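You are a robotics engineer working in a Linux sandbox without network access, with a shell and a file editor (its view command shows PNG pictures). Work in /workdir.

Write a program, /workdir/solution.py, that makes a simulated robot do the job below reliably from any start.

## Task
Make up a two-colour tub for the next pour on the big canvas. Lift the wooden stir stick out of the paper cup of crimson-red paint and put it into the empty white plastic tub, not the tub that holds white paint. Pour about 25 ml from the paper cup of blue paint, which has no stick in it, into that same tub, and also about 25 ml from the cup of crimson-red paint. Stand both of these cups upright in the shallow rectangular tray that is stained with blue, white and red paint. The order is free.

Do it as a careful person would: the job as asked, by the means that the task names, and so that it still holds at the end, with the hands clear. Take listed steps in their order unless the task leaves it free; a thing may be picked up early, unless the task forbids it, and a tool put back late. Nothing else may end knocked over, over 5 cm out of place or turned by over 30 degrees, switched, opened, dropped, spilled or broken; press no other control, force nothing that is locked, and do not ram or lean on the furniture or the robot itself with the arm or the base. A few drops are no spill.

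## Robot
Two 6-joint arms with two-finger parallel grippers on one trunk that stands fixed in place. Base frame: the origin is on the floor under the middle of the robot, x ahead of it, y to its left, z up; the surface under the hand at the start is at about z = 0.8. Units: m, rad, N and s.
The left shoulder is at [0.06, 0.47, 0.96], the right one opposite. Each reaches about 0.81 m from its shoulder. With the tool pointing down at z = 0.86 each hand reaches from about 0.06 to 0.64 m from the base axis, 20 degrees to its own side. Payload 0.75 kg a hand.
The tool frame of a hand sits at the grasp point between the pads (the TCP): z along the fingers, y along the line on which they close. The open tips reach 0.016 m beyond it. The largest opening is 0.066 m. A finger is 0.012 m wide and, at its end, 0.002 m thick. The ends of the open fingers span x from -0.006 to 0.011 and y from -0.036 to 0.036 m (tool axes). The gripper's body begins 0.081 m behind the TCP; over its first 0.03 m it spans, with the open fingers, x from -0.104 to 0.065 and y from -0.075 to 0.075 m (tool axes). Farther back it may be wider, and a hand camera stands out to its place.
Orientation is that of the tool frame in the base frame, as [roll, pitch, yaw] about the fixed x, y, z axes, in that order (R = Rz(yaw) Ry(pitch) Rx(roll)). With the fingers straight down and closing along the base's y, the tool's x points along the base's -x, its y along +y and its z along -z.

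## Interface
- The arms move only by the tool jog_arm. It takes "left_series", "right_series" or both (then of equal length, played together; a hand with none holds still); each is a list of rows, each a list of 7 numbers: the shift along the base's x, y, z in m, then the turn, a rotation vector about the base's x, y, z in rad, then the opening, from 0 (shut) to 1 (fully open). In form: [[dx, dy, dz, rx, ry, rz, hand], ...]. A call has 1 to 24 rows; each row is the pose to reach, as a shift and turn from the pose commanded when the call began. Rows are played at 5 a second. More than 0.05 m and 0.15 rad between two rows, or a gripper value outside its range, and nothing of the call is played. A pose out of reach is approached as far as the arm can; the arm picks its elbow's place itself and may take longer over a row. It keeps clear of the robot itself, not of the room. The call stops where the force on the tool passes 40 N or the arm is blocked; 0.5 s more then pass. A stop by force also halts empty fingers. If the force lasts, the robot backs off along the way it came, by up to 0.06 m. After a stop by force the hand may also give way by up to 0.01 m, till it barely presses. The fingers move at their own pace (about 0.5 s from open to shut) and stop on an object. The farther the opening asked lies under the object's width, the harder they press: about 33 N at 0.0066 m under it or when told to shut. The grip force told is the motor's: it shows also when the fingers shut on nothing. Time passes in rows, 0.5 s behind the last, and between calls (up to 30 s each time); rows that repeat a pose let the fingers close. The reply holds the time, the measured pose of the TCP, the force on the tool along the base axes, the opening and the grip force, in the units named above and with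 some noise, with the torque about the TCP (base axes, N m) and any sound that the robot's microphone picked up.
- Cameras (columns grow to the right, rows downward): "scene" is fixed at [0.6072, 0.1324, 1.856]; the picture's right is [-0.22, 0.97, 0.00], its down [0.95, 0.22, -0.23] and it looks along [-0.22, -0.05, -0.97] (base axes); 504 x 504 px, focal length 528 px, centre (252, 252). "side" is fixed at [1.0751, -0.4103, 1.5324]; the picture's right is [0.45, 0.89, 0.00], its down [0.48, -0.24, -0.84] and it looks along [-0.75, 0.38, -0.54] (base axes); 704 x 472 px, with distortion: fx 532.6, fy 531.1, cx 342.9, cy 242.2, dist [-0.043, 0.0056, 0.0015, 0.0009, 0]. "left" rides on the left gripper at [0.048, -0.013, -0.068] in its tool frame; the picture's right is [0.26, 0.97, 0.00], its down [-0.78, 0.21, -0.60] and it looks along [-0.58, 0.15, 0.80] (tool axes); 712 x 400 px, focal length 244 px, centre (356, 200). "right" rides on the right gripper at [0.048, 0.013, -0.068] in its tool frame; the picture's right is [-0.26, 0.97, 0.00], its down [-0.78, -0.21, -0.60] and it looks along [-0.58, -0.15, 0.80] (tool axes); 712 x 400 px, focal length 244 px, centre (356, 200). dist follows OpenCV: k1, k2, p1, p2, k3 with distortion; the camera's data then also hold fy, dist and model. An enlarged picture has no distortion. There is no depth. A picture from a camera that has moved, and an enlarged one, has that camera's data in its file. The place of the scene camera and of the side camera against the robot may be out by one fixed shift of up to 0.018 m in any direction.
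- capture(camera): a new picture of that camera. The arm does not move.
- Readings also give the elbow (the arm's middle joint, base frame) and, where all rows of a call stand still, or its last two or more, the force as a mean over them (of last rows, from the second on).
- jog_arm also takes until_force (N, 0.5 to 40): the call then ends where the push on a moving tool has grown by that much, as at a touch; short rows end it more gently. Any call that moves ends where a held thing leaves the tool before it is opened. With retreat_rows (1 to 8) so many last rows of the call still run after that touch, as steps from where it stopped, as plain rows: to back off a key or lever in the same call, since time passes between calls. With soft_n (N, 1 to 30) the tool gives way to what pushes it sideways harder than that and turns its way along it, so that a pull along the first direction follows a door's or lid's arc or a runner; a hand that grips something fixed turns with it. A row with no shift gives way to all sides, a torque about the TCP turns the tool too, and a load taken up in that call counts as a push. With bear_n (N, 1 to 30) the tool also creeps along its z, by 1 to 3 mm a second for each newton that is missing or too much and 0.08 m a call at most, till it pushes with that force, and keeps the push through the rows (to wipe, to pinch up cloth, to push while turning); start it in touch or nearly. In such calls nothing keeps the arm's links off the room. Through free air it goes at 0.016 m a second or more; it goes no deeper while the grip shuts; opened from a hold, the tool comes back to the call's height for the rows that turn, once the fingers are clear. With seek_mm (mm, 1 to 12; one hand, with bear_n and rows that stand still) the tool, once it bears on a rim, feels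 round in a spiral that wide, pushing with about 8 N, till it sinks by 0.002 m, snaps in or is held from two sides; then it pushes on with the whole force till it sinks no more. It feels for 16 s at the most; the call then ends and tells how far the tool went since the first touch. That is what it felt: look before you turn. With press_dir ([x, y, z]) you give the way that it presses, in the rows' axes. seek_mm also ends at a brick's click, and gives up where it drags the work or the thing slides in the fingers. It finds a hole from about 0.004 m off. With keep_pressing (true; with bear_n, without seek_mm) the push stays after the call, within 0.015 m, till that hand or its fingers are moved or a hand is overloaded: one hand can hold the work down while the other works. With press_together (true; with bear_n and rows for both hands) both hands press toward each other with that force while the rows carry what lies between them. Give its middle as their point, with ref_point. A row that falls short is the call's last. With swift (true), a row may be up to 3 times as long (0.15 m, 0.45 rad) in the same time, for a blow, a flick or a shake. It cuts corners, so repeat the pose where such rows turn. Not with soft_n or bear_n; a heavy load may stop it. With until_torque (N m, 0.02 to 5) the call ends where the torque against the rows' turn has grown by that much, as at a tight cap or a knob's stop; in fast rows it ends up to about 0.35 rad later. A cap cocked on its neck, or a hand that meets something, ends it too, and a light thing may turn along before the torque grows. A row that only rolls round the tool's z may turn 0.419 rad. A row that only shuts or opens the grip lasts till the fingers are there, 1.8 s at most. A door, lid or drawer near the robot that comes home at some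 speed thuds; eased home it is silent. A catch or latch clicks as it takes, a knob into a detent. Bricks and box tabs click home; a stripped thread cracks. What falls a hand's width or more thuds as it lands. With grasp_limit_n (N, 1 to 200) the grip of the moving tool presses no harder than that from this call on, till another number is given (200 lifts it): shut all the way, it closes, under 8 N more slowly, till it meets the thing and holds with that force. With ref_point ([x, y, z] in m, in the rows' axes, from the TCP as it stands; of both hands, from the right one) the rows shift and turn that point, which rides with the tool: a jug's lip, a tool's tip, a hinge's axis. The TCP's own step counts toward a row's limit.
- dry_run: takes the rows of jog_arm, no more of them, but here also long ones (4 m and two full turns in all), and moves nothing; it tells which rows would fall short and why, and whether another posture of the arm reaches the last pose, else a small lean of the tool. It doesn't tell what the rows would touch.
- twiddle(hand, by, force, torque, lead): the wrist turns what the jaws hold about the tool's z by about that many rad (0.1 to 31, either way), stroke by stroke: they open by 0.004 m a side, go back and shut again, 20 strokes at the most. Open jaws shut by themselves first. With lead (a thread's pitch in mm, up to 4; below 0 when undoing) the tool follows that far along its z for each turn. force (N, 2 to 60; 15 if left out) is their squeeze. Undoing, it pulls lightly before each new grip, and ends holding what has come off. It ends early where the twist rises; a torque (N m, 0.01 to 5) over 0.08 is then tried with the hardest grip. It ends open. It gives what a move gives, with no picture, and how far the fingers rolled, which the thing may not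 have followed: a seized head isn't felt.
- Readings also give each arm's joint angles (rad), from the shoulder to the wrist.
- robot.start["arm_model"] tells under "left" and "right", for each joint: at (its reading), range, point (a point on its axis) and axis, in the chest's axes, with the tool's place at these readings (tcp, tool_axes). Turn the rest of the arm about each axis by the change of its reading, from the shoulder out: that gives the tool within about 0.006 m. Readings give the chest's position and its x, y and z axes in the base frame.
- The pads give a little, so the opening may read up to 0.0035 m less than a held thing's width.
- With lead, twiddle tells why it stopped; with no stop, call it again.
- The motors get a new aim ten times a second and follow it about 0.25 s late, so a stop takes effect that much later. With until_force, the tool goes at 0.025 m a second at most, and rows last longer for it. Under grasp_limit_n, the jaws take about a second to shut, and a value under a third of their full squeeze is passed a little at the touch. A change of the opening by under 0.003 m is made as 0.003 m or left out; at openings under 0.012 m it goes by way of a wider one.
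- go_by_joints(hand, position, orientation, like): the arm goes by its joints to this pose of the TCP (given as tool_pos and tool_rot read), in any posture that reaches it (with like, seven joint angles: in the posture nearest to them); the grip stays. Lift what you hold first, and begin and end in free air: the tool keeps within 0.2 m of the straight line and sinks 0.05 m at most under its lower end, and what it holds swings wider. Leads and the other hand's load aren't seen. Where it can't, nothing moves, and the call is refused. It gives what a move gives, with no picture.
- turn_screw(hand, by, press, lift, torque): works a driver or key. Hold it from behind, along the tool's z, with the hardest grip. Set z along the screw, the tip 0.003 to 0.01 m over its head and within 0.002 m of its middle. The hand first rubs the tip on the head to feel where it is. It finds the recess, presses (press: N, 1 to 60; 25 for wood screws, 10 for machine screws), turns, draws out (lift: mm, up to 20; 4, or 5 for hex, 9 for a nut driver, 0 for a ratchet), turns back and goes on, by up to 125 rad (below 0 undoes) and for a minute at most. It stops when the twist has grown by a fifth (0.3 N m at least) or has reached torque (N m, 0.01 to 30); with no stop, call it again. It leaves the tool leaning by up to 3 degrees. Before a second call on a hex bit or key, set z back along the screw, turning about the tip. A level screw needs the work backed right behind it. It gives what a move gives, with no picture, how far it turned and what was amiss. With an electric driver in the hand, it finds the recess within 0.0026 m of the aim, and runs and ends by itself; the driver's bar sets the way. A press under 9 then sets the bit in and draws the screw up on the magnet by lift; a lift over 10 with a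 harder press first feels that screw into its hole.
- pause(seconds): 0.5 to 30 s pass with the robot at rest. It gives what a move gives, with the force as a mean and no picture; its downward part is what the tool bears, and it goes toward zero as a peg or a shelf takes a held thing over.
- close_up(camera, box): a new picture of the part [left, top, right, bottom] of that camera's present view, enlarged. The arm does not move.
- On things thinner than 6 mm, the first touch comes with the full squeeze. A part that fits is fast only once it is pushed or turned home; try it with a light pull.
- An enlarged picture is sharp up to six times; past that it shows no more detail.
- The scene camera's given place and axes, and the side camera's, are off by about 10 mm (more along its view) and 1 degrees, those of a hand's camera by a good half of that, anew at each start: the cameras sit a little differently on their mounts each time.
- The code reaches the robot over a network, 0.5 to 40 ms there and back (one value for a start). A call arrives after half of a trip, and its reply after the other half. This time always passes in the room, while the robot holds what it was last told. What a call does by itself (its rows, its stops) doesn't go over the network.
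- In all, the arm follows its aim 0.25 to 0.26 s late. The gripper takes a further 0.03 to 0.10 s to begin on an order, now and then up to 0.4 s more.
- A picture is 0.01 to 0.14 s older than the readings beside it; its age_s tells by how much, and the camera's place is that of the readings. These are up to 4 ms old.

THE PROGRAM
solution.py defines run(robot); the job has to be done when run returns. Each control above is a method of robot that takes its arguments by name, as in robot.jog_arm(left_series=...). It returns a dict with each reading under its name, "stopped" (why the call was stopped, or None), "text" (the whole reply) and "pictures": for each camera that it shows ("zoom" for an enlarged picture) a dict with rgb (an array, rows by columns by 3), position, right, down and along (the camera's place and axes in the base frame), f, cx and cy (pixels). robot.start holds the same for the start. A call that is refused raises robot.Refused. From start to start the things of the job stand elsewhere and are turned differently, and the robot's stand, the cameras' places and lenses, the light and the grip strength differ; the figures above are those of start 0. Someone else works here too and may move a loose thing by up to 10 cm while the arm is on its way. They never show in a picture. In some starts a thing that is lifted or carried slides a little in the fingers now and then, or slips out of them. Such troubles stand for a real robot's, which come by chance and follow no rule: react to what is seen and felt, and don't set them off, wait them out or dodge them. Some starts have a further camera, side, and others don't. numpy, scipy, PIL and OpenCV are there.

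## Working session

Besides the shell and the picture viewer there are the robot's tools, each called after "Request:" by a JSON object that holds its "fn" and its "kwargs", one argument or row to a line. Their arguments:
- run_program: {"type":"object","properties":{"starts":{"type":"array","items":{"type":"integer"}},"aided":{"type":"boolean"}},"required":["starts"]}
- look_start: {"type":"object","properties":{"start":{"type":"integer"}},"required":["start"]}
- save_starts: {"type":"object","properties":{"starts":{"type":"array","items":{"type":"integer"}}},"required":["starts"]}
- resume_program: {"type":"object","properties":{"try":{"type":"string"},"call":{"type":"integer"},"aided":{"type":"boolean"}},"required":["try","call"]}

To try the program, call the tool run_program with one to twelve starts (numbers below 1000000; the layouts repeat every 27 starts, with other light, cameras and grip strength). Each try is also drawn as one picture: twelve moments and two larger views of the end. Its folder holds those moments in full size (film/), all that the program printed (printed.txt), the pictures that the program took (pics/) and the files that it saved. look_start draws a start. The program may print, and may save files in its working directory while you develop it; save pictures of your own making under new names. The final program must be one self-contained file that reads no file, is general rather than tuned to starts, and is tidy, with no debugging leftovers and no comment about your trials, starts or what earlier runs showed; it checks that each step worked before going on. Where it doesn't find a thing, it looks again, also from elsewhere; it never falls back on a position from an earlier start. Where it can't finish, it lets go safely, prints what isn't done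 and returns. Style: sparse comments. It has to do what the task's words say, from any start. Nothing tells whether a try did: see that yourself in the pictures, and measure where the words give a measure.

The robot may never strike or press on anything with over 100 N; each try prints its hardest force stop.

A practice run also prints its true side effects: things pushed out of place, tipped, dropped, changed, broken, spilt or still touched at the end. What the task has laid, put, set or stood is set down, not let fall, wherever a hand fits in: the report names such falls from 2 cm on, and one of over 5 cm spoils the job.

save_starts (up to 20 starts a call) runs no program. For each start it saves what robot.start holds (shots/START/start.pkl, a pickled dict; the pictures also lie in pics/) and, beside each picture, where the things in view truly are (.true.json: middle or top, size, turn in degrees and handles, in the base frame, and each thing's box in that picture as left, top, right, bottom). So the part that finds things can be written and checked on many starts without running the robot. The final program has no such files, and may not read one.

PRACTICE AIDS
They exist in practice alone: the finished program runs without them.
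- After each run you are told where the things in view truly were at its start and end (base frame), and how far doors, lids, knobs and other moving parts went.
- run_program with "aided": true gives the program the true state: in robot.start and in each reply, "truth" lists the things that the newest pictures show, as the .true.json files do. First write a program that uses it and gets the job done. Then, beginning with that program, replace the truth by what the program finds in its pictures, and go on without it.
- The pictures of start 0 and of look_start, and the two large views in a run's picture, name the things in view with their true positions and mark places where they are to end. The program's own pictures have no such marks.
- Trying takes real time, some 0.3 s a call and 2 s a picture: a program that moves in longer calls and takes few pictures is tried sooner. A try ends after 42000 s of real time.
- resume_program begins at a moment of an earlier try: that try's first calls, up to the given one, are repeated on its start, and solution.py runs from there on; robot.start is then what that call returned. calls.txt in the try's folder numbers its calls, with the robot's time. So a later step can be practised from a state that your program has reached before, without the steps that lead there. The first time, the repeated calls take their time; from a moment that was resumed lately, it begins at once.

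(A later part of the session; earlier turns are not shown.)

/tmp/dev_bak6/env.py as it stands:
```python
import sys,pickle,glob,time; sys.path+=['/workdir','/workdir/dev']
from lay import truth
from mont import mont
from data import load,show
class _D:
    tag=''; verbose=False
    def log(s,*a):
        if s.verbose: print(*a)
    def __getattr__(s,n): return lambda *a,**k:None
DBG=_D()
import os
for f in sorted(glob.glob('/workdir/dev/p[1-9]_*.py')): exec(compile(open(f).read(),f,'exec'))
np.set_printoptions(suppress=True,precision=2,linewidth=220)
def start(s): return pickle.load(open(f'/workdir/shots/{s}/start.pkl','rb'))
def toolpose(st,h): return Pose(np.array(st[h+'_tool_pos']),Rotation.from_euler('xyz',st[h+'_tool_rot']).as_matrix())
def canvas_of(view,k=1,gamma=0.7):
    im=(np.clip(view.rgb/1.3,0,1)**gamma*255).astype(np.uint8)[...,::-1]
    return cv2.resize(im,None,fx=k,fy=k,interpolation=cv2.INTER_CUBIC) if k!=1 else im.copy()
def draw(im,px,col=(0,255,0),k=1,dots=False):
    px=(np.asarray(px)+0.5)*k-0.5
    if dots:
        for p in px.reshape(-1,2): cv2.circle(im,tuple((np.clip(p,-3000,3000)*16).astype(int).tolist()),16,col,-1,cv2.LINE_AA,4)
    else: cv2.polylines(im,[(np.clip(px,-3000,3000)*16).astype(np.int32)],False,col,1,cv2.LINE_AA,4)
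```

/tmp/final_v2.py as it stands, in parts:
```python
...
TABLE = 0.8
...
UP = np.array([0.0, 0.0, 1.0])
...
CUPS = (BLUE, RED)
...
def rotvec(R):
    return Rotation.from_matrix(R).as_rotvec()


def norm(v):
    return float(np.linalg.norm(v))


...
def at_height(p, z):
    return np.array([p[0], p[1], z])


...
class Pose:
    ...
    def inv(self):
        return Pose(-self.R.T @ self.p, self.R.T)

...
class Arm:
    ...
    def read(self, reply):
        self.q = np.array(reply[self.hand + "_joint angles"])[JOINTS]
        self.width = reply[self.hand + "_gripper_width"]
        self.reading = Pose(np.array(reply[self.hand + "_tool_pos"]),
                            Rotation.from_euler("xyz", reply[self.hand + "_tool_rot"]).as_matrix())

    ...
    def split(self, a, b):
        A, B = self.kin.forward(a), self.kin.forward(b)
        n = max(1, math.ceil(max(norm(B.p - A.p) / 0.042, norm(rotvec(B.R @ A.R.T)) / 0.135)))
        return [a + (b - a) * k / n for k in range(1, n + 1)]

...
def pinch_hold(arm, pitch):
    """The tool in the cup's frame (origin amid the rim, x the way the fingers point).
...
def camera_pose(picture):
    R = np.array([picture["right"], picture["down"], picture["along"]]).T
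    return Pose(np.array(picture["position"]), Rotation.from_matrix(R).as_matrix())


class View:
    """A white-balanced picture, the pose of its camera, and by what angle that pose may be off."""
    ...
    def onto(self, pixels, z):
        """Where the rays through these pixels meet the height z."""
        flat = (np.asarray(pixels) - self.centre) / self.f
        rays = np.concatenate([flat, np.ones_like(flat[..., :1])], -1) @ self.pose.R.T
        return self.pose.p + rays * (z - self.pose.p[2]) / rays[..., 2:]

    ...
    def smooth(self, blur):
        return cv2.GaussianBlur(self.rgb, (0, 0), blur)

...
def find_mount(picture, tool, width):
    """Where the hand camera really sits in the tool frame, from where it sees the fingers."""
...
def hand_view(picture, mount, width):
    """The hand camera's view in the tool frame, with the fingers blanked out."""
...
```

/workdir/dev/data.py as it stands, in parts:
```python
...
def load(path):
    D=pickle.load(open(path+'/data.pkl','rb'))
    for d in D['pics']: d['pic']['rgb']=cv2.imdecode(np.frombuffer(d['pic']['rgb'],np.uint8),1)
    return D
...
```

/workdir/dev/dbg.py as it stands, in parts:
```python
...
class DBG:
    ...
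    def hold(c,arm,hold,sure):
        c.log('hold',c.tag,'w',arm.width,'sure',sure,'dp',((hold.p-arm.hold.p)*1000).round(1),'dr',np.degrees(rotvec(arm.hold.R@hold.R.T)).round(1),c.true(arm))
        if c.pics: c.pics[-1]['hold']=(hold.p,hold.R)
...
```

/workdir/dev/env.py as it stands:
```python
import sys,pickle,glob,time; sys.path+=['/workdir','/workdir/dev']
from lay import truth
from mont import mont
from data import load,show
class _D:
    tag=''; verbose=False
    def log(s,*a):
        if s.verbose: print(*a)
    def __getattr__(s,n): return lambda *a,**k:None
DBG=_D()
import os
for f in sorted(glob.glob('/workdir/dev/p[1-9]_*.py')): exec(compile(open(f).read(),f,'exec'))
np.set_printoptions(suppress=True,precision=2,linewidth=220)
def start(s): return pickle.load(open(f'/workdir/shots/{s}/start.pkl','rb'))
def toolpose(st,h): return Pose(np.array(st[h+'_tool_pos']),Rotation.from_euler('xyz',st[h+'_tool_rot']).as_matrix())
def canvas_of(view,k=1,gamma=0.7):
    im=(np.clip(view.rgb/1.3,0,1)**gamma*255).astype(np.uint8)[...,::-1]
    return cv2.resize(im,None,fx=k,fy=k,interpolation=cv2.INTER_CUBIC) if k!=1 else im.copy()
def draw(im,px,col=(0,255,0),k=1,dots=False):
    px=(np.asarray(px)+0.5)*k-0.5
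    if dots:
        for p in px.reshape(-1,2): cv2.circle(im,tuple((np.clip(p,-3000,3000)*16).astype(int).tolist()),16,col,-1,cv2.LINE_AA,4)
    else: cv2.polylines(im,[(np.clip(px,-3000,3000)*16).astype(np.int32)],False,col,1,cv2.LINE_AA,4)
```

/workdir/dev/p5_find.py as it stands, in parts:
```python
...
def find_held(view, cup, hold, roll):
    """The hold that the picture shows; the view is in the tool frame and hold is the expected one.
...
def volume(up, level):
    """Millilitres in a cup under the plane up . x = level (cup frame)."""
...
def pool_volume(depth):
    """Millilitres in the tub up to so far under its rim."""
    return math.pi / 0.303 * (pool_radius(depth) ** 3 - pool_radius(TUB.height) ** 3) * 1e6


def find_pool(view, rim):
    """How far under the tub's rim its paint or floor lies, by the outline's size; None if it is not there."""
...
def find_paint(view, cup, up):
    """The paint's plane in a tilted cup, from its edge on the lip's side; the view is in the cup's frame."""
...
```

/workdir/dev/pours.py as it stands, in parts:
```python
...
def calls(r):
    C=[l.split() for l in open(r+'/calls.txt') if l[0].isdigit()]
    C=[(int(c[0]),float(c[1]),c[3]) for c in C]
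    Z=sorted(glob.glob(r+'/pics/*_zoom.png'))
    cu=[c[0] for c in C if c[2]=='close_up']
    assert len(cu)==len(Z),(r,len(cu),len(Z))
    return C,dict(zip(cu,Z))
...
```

View /tmp/m.png

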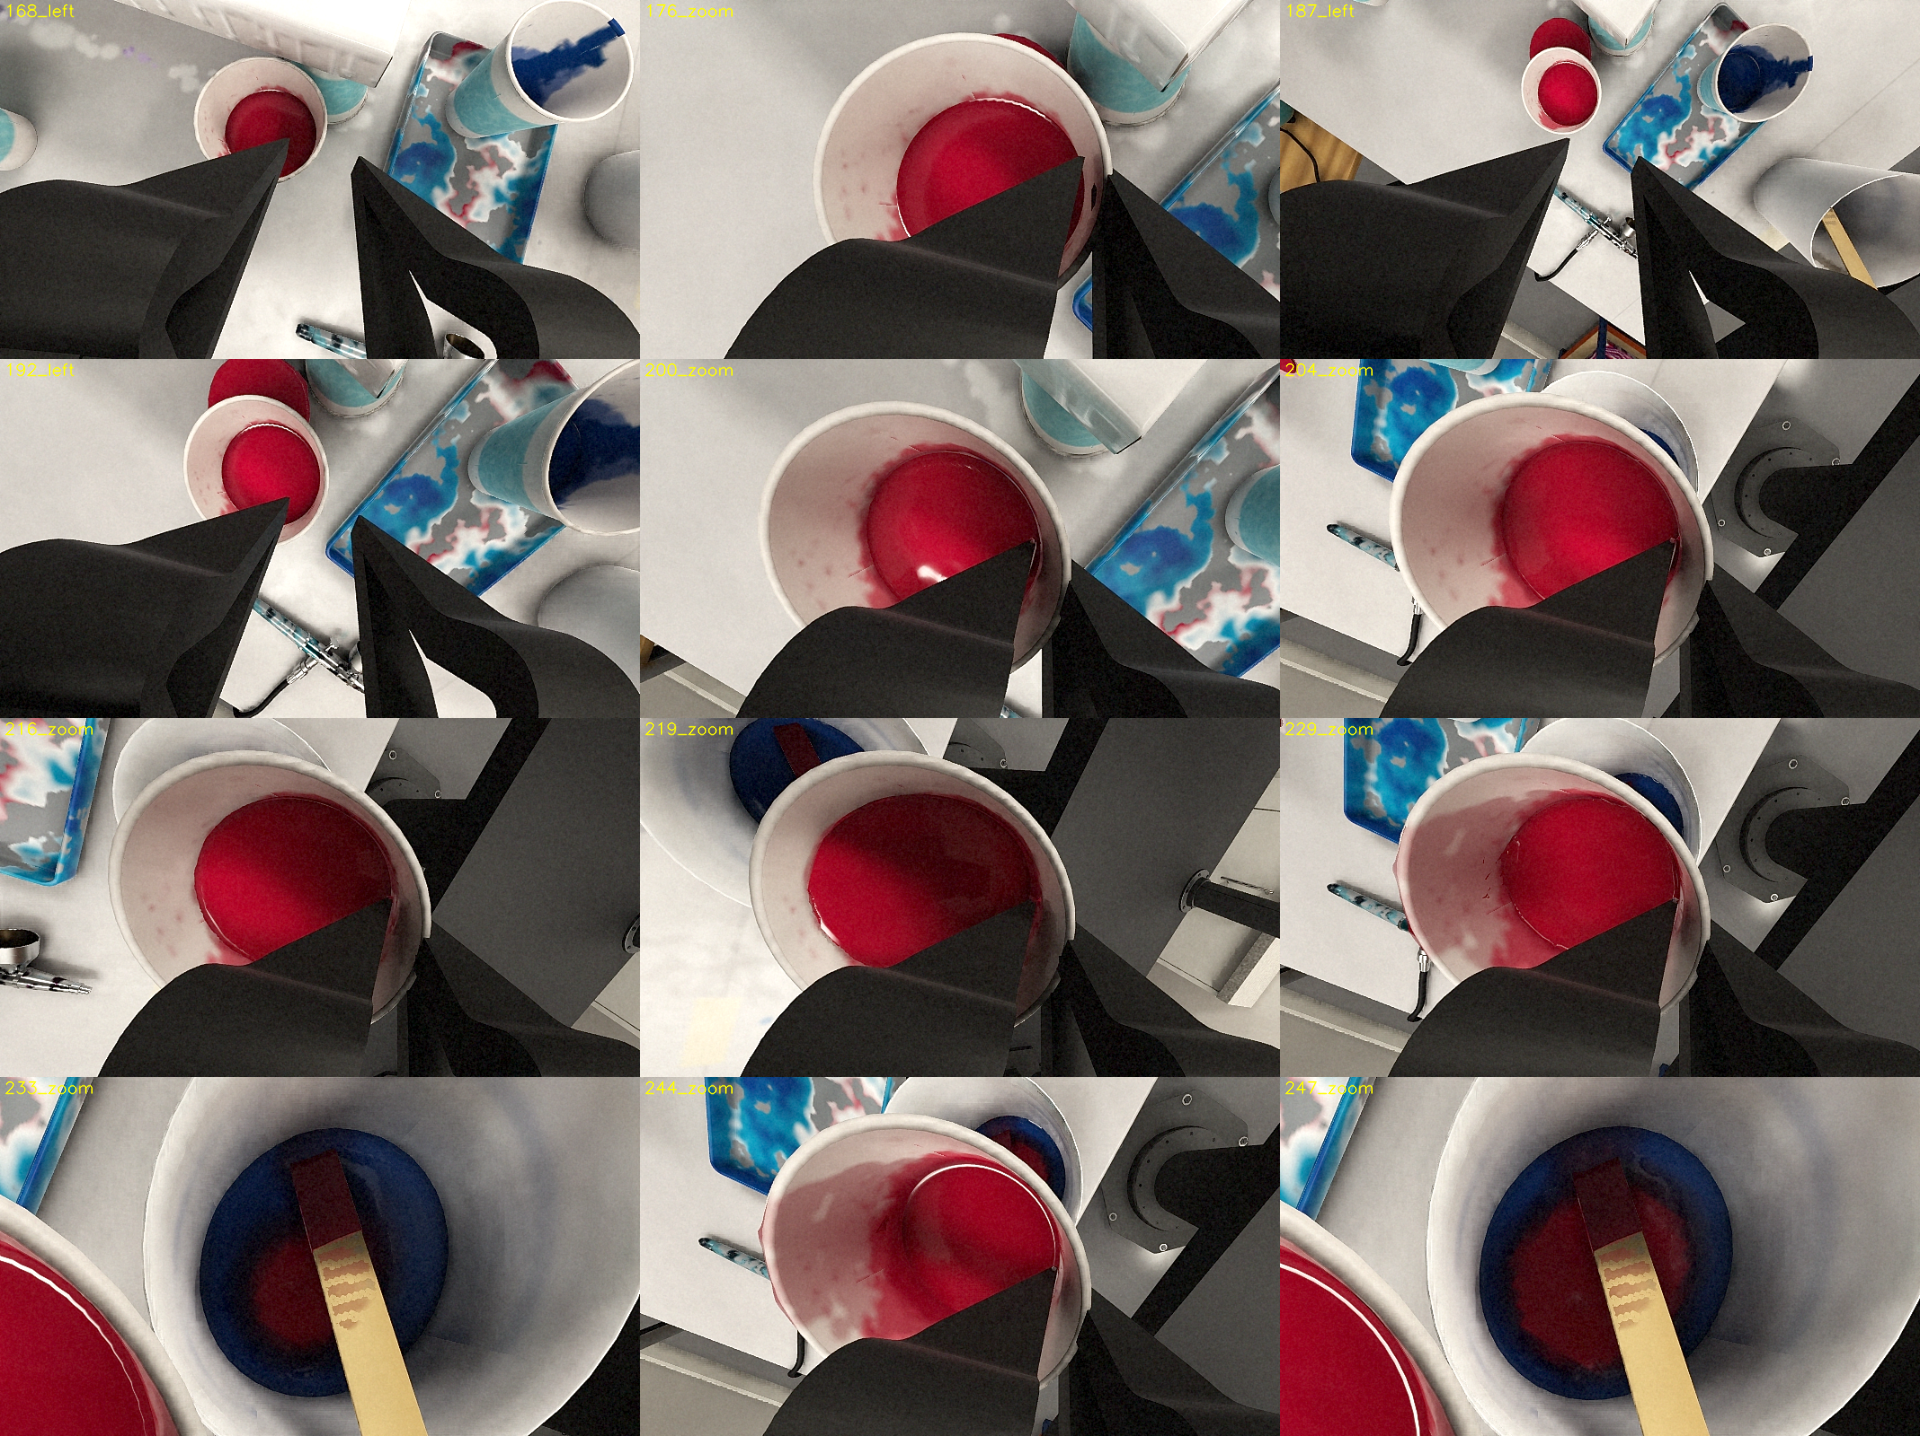

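```bash
cd /workdir && cat dev/mk035.py dev/t_series.py; cat runs/038_start310/pics/233_zoom.json
```

```text
# builds dev/doses_<run>.pkl from a final-build run: per dose the in-cup close-ups with mount, hold and up
import sys; sys.path.insert(0,'dev')
from env import *
from pours import *
def pic(f):
    j=json.load(open(f[:-4]+'.json')); j['rgb']=cv2.imread(f)[...,::-1].copy(); return j
class A: side=1
def one(r):
    s=r.split('start')[1]; st=start(s); out=[]
    tp=toolpose(st,'left'); nominal=tp.inv()@camera_pose(st['pictures']['left'])
    mount,q=find_mount(st['pictures']['left'],tp,st['left_gripper_width'])
    for d,cup in zip(doses(r),CUPS):
        hold=None; D=dict(run=r[5:],cup=cup.content,mount=(mount.p,mount.R),pics=[])
        for f in sorted(d['up']+d['meas']+d['lip']):
            p=pic(f); v=hand_view(p,mount,0.004)
            if hold is None:
                c=[find_held(v,cup,pinch_hold(A,math.radians(k)),0.22) for k in (72,66)]
                hold=max(c,key=lambda x:x[1])[0]
            h,sure=find_held(v,cup,hold,0.002)
            dp,dr=(h.p-hold.p)*1000,np.degrees(rotvec(hold.R@h.R.T)); hold=h
            tool=camera_pose(p)@nominal.inv(); up=hold.R@tool.R.T@UP
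            kind=[k for k in d if f in d[k]][0]
            D['pics'].append(dict(f=f,kind=kind,hold=(hold.p,hold.R),up=up,sure=sure,width=0.004))
            print(s,cup.content,kind,f[-12:-9],'%.2f'%sure,dp.round(1),dr.round(1),'tilt %.1f'%math.degrees(math.acos(up[2])),'depth %.1f'%(pinch_depth(hold)*1000))
        out.append(D)
    return out
from multiprocessing import Pool
if __name__=='__main__':
    pickle.dump(sum(Pool(2).map(one,sorted(glob.glob('runs/%s_*'%sys.argv[1]))),[]),open('dev/doses_%s.pkl'%sys.argv[1],'wb'))
import sys; sys.path.insert(0,'dev')
from env import *
from pours import *
import inspect
src=open('dev/p5_find.py').read()
a=src.index('def find_pool'); b=src.index('def find_paint')
exec(src[a:b].replace('return -offset[2] if sure > 0.45 and norm(offset[:2]) < 0.014 and -0.116 < offset[2] < -0.07 else None','return -offset[2],sure,middle'))
def pic(f):
    j=json.load(open(f[:-4]+'.json')); j['rgb']=cv2.imread(f)[...,::-1].copy(); return j
def tilt(f,f0):
    R,R0=[camera_pose(json.load(open(x[:-4]+'.json'))).R for x in (f,f0)]
    return math.degrees(math.acos((R@R0.T)[2,2]))
def one(r):
    C,Z=calls(r); o=''; rim=None
    P={p['calls'][0]:p for p in pours(r)}
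    for i,c in enumerate(C):
        if c[2]=='close_up' and C[i-1][2]=='pause' and 1.3<C[i-1][1]-C[i-2][1]<1.8:
            v=View(pic(Z[c[0]]))
            first=not any(0<c[0]-k<22 for k in P)
            if first:
                up0=Z[max(k for k in Z if k<c[0])]
                h,w=v.clear.shape
                m=(v.smooth(3)[...,1]<0.35).astype(np.uint8); m[:,:int(w*.25)]=0; m[:,int(w*.8):]=0
                ys,xs=np.nonzero(m); c0=v.onto(np.array([[xs.mean(),ys.mean()]]),TABLE+0.008)[0]
                rim=at_height(c0,TABLE+0.108)
                d,s,mid=find_pool(v,rim); rim=at_height(mid,rim[2])
                d,s,mid=find_pool(v,rim); rim=mid+UP*(0.104 if not o else 0.0995)
            d,s,mid=find_pool(v,rim)
            if first: g0=pool_volume(d); o+='\n'+r[-3:]
            else: o+=' g%.1f(%.2f)'%(pool_volume(d)-g0,s)
        if c[0] in P: o+=' | %.1f°'%tilt(Z[c[0]],up0)+'x%d'%len(P[c[0]]['calls'])
    return o
from multiprocessing import Pool
if __name__=='__main__':
    print(*Pool(4).map(one,sorted(glob.glob(sys.argv[1]))))
{"position": [0.386, 0.1658, 1.0731], "right": [-0.8597, -0.5041, -0.0828], "down": [-0.4931, 0.7763, 0.3926], "along": [-0.1336, 0.3783, -0.916], "f": 716.3, "cx": 158.9, "cy": 558.8, "age_s": 0.108}# Notes (dev)
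```

```bash
cd /workdir; cat > dev/t_38.py <<'E'
import sys; sys.path.insert(0,'dev')
from env import *
from pours import calls
import json
src=open('dev/p5_find.py').read()
a=src.index('def find_pool'); b=src.index('def find_paint')
exec(src[a:b].replace('return -offset[2] if sure > 0.45 and norm(offset[:2]) < 0.014 and -0.116 < offset[2] < -0.07 else None','return -offset[2],sure,middle'))
def pic(f):
    j=json.load(open(f[:-4]+'.json')); j['rgb']=cv2.imread(f)[...,::-1].copy(); return j
class A: side=1
def one(r):
    C,Z=calls(r); o=''; rim=None; out=[]
    p0=pic(r+'/pics/000_left.png')
    # tool pose at the start: from the nominal mount
    st=start(int(r.split('start')[1])); tp=toolpose(st,'left'); nominal=tp.inv()@camera_pose(st['pictures']['left'])
    mount,q=find_mount(st['pictures']['left'],tp,st['left_gripper_width'])
    lastg=-99; n=-1
    for i,c in enumerate(C):
        if c[2]=='pause' and 14<c[1]-C[i-1][1]<15: o+=' POUR'; out[-1]['ev'].append(('pour',))
        if c[2]!='close_up' or C[i-1][2]!='pause': continue
        d=C[i-1][1]-C[i-2][1]; f=Z[c[0]]
        if 1.3<d<1.8:
            v=View(pic(f)); first=c[0]-lastg>28; lastg=c[0]
            if first:
                n+=1; cup=CUPS[min(n,1)]; hold=None
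                h,w=v.clear.shape
                m=(v.smooth(3)[...,1]<0.35).astype(np.uint8); m[:,:int(w*.25)]=0; m[:,int(w*.8):]=0
                ys,xs=np.nonzero(m); c0=v.onto(np.array([[xs.mean(),ys.mean()]]),TABLE+0.008)[0]
                rim=at_height(c0,TABLE+0.108)
                dd,s,mid=find_pool(v,rim); rim=at_height(mid,rim[2])
                dd,s,mid=find_pool(v,rim); rim=mid+UP*(0.104 if not n else 0.0995)
                out.append(dict(run=r,cup=cup.content,ev=[],mount=(mount.p,mount.R)))
            dd,s,mid=find_pool(v,rim)
            if first: g0=pool_volume(dd); o+='\n'+r[-3:]+cup.content[0]
            else: o+=' g%.1f(%.2f)'%(pool_volume(dd)-g0,s)
            out[-1]['ev'].append(('g',pool_volume(dd)-g0,f))
        elif 2.3<d<2.8 or 6.3<d<6.8:
            p=pic(f); v=hand_view(p,mount,0.004)
            if hold is None: hold=max([find_held(v,cup,pinch_hold(A,math.radians(k)),0.22) for k in (72,66)],key=lambda x:x[1])[0]
            h,sure=find_held(v,cup,hold,0.002); dr=np.degrees(rotvec(hold.R@h.R.T))[1]; hold=h
            up=hold.R@(camera_pose(p)@nominal.inv()).R.T@UP
            if d<3:
                v.pose=hold@mount; u,l,s=find_paint(v,cup,up); V=volume(u,l)
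                o+=' m%.0f°:%.1f'%(math.degrees(math.acos(up[2])),V); out[-1]['ev'].append(('m',V,up,f,(hold.p,hold.R)))
            else: out[-1]['ev'].append(('up',up,f,(hold.p,hold.R)))
            if abs(dr)>2.5: o+='[tw%.0f]'%dr
    return o,out
from multiprocessing import Pool
if __name__=='__main__':
    R=Pool(4).map(one,sorted(glob.glob('runs/%s_*'%sys.argv[1])))
    print(*[r[0] for r in R]); pickle.dump(sum([r[1] for r in R],[]),open('dev/ev_%s.pkl'%sys.argv[1],'wb'))
E
ls shots | tr '\n' ' '
```

```text
0 1 10 11 12 13 14 15 16 17 18 19 2 20 21 22 23 24 25 26 27 270 273 274 276 279 28 282 283 288 29 290 293 295 296 3 30 31 32 33 34 35 36 37 38 39 4 5 6 7 8 9 
```

Request:
{"fn": "save_starts", "kwargs": {
  "starts": [297,298,300,302,304,307,310,313,316,319,321,322]
}}

```text
shots/297: start.pkl, pics/000_scene.true.json, pics/000_right.true.json, pics/000_left.true.json, pics/000_side.true.json
shots/298: start.pkl, pics/000_scene.true.json, pics/000_right.true.json, pics/000_left.true.json, pics/000_side.true.json
shots/300: start.pkl, pics/000_scene.true.json, pics/000_right.true.json, pics/000_left.true.json, pics/000_side.true.json
shots/302: start.pkl, pics/000_scene.true.json, pics/000_right.true.json, pics/000_left.true.json, pics/000_side.true.json
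shots/304: start.pkl, pics/000_scene.true.json, pics/000_right.true.json, pics/000_left.true.json, pics/000_side.true.json
shots/307: start.pkl, pics/000_scene.true.json, pics/000_right.true.json, pics/000_left.true.json, pics/000_side.true.json
shots/310: start.pkl, pics/000_scene.true.json, pics/000_right.true.json, pics/000_left.true.json, pics/000_side.true.json
shots/313: start.pkl, pics/000_scene.true.json, pics/000_right.true.json, pics/000_left.true.json, pics/000_side.true.json
shots/316: start.pkl, pics/000_scene.true.json, pics/000_right.true.json, pics/000_left.true.json, pics/000_side.true.json
shots/319: start.pkl, pics/000_scene.true.json, pics/000_right.true.json, pics/000_left.true.json, pics/000_side.true.json
shots/321: start.pkl, pics/000_scene.true.json, pics/000_right.true.json, pics/000_left.true.json, pics/000_side.true.json
shots/322: start.pkl, pics/000_scene.true.json, pics/000_right.true.json, pics/000_left.true.json, pics/000_side.true.json
```

```bash
cd /workdir && OMP_NUM_THREADS=1 python dev/t_38.py 038; for r in runs/037_*; do echo -n "$r: "; grep -h "poured\|drain \|paint \[" $r/log.txt | awk '{ if($2=="poured") printf " g%s",$NF; else if($2=="drain") printf " POUR"; else printf " m%.0f",$(NF-1)}'; echo; done
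```

```text
297b m17°:78.9 m41°:75.4 POUR g22.6(0.80)
297r m20°:75.6 m45°:76.5 POUR g28.9(0.84) 
298b m21°:62.3 m47°:56.5[tw3] POUR[tw-3] g20.9(0.87)
298r m27°:84.2 m45°:77.1 POUR g27.0(0.87) 
300b m17°:62.6 m44°:66.3 POUR g18.5(0.88)
300r m20°:90.9 m39°:90.4 POUR g22.0(0.89) 
302b m23°:70.7 m47°:72.1 POUR g26.9(0.89)
302r m20°:69.5 m45°:71.4 POUR g24.0(0.92) 
304b m17°:72.6 m40°:69.2 POUR g15.9(0.69) POUR g16.7(0.78) POUR g24.5(0.84)
304r m21°:91.1 m39°:86.0 POUR g19.8(0.87) 
307b m21°:69.1 m47°:66.2 POUR g24.7(0.92)
307r m22°:74.9 m46°:71.5 POUR g28.4(0.89) 
310b m21°:62.6 m48°:57.5 POUR[tw-4] g19.5(0.87) POUR g20.5(0.88)
310r m19°:99.3 m35°:90.1 POUR[tw-4] g15.9(0.89) POUR g35.4(0.91) 
313b m19°:68.7 m44°:72.9 POUR g22.4(0.83)
313r m32°:89.2[tw-7] m44°:84.0
313r m18°:97.8 m36°:96.7 POUR g25.5(0.87) 
316b m20°:64.1 m47°:53.5 POUR g22.9(0.87)
316r m17°:85.8 m39°:84.8 POUR g10.9(0.90) POUR g25.3(0.93) 
319b m26°:63.4 m49°:59.6 POUR g24.4(0.65)
319r m24°:97.3 m38°:96.1 POUR g17.8(0.63) POUR g23.3(0.66) 
321b m24°:69.4 m47°:67.4 POUR g26.2(0.83)
321r m24°:69.2 m47°:65.5 POUR g24.7(0.85) 
322b m20°:66.1 m46°:59.0 POUR g20.3(0.87)
322r m15°:75.7 m39°:85.5 POUR[tw-3] g26.6(0.87)
runs/037_start149:  g0.0 m58 m54 POUR g19.074 POUR g20.618 m32 g0.0 m73 m64 POUR g29.331 m44
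runs/037_start160:  g0.0 m68 m62 POUR g22.189 m43 g0.0 m69 m70 POUR g27.3 m42 m40
runs/037_start227:  g0.0 m68 m66 POUR g13.036 POUR g26.069 m29 m27 g0.0 m70 m70 POUR g25.508 m41 m41
runs/037_start23:  g0.0 m72 m69 POUR g26.259 m41 m42 g0.0 m92 m85 POUR g22.176 m65
runs/037_start235:  g0.0 m71 m64 POUR g24.397 m42 g0.0 m71 m68 POUR g16.673 POUR g23.216 m44
runs/037_start236:  g0.0 m65 m59 POUR g22.112 m39 g0.0 m90 m88 POUR g13.295 POUR g22.927 m65
runs/037_start273:  g0.0 m64 m55 POUR g20.114 m37 g0.0 m88 m85 POUR g27.629 m58 m56
runs/037_start274:  g0.0 m73 m64 POUR g22.686 m50 g0.0 m73 m69 POUR g20.259 m47 m43
runs/037_start283:  g0.0 m60 m59 POUR g23.477 m35 m31 g0.0 m91 m87 POUR g24.476 m64 m59
runs/037_start288:  g0.0 m70 m56 POUR g13.667 POUR g26.053 m31 g0.0 m78 m74 POUR g16.505 POUR g23.006 m49
runs/037_start293:  g0.0 m74 m68 POUR g22.538 m47 g0.0 m99 m94 POUR g12.493 POUR g30.911 m61 m59
runs/037_start295:  g0.0 m73 m62 POUR g26.068 m41 g0.0 m67 m63 POUR g21.987 m42
```

```bash
cd /workdir && awk '$1>=95' runs/038_start313/calls.txt | awk '{printf "%s:%s:%s ", $1,$2,substr($4,1,4)}'; echo; python - <<'E'
import glob,cv2,numpy as np
fs=sorted(glob.glob('runs/038_start313/pics/*.png'))[-36:-6]
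ims=[]
for f in fs:
    im=cv2.imread(f); im=(np.clip(im/255*1.2,0,1)**.8*255).astype(np.uint8); k=min(380/im.shape[1],240/im.shape[0]); im=cv2.resize(im,None,fx=k,fy=k,interpolation=cv2.INTER_AREA)
    c=np.zeros((240,380,3),np.uint8); c[:im.shape[0],:im.shape[1]]=im; cv2.putText(c,f.split('/')[-1][:-4],(2,14),0,.5,(0,255,0),1); ims.append(c)
while len(ims)%5: ims.append(ims[0]*0)
cv2.imwrite('/tmp/m.png',np.vstack([np.hstack(ims[i:i+5]) for i in range(0,len(ims),5)]))
E
```

```text
95:223.4:capt 96:227.3:clos 97:232.3:jog_ 98:232.3:capt 99:235.9:jog_ 100:236.8:jog_ 101:237.7:jog_ 102:238.6:jog_ 103:239.6:jog_ 104:239.6:capt 105:242.1:jog_ 106:243.0:jog_ 107:244.0:jog_ 108:245.1:jog_ 109:246.0:jog_ 110:246.9:jog_ 111:247.9:jog_ 112:249.8:jog_ 113:249.9:clos 114:252.7:jog_ 115:252.8:clos 116:258.8:jog_ 117:258.8:capt 118:262.4:jog_ 119:262.5:clos 120:267.6:jog_ 121:268.5:jog_ 122:270.1:paus 123:270.2:clos 124:274.9:jog_ 125:277.5:jog_ 126:280.0:paus 127:280.1:clos 128:283.7:jog_ 129:286.2:paus 130:286.4:clos 131:287.5:capt 132:291.8:jog_ 133:296.5:jog_ 134:296.6:capt 135:304.2:jog_ 136:308.1:jog_ 137:312.1:jog_ 138:313.3:jog_ 139:315.0:jog_ 140:316.4:jog_ 141:319.5:jog_ 142:323.6:jog_ 143:323.7:capt 144:327.7:clos 145:332.6:jog_ 146:332.6:capt 147:336.4:jog_ 148:336.4:capt 149:338.9:jog_ 150:339.8:jog_ 151:340.7:jog_ 152:341.9:jog_ 153:342.8:jog_ 154:343.7:jog_ 155:345.6:jog_ 156:345.7:clos 157:348.4:jog_ 158:348.6:clos 159:354.9:jog_ 160:354.9:capt 161:358.3:jog_ 162:358.4:clos 163:359.4:clos 164:364.7:jog_ 165:365.6:jog_ 166:367.1:paus 167:367.2:clos 168:372.0:jog_ 169:374.6:jog_ 170:377.1:paus 171:377.2:clos 172:380.4:jog_ 173:382.9:paus 174:383.0:clos 175:384.1:capt 176:387.2:jog_ 177:401.7:paus 178:403.4:jog_ 179:407.0:paus 180:410.9:jog_ 181:417.4:paus 182:417.5:clos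 183:422.7:jog_ 184:424.2:paus 185:424.3:clos 186:429.2:jog_ 187:430.1:jog_ 188:435.2:jog_ 189:435.2:capt 190:439.9:jog_ 191:440.0:clos 192:441.2:clos 193:443.5:jog_ 194:445.4:jog_ 195:446.3:jog_ 196:447.7:jog_ 197:449.6:jog_ 198:452.1:jog_ 199:456.1:jog_ 200:456.1:capt 201:459.9:clos 
```

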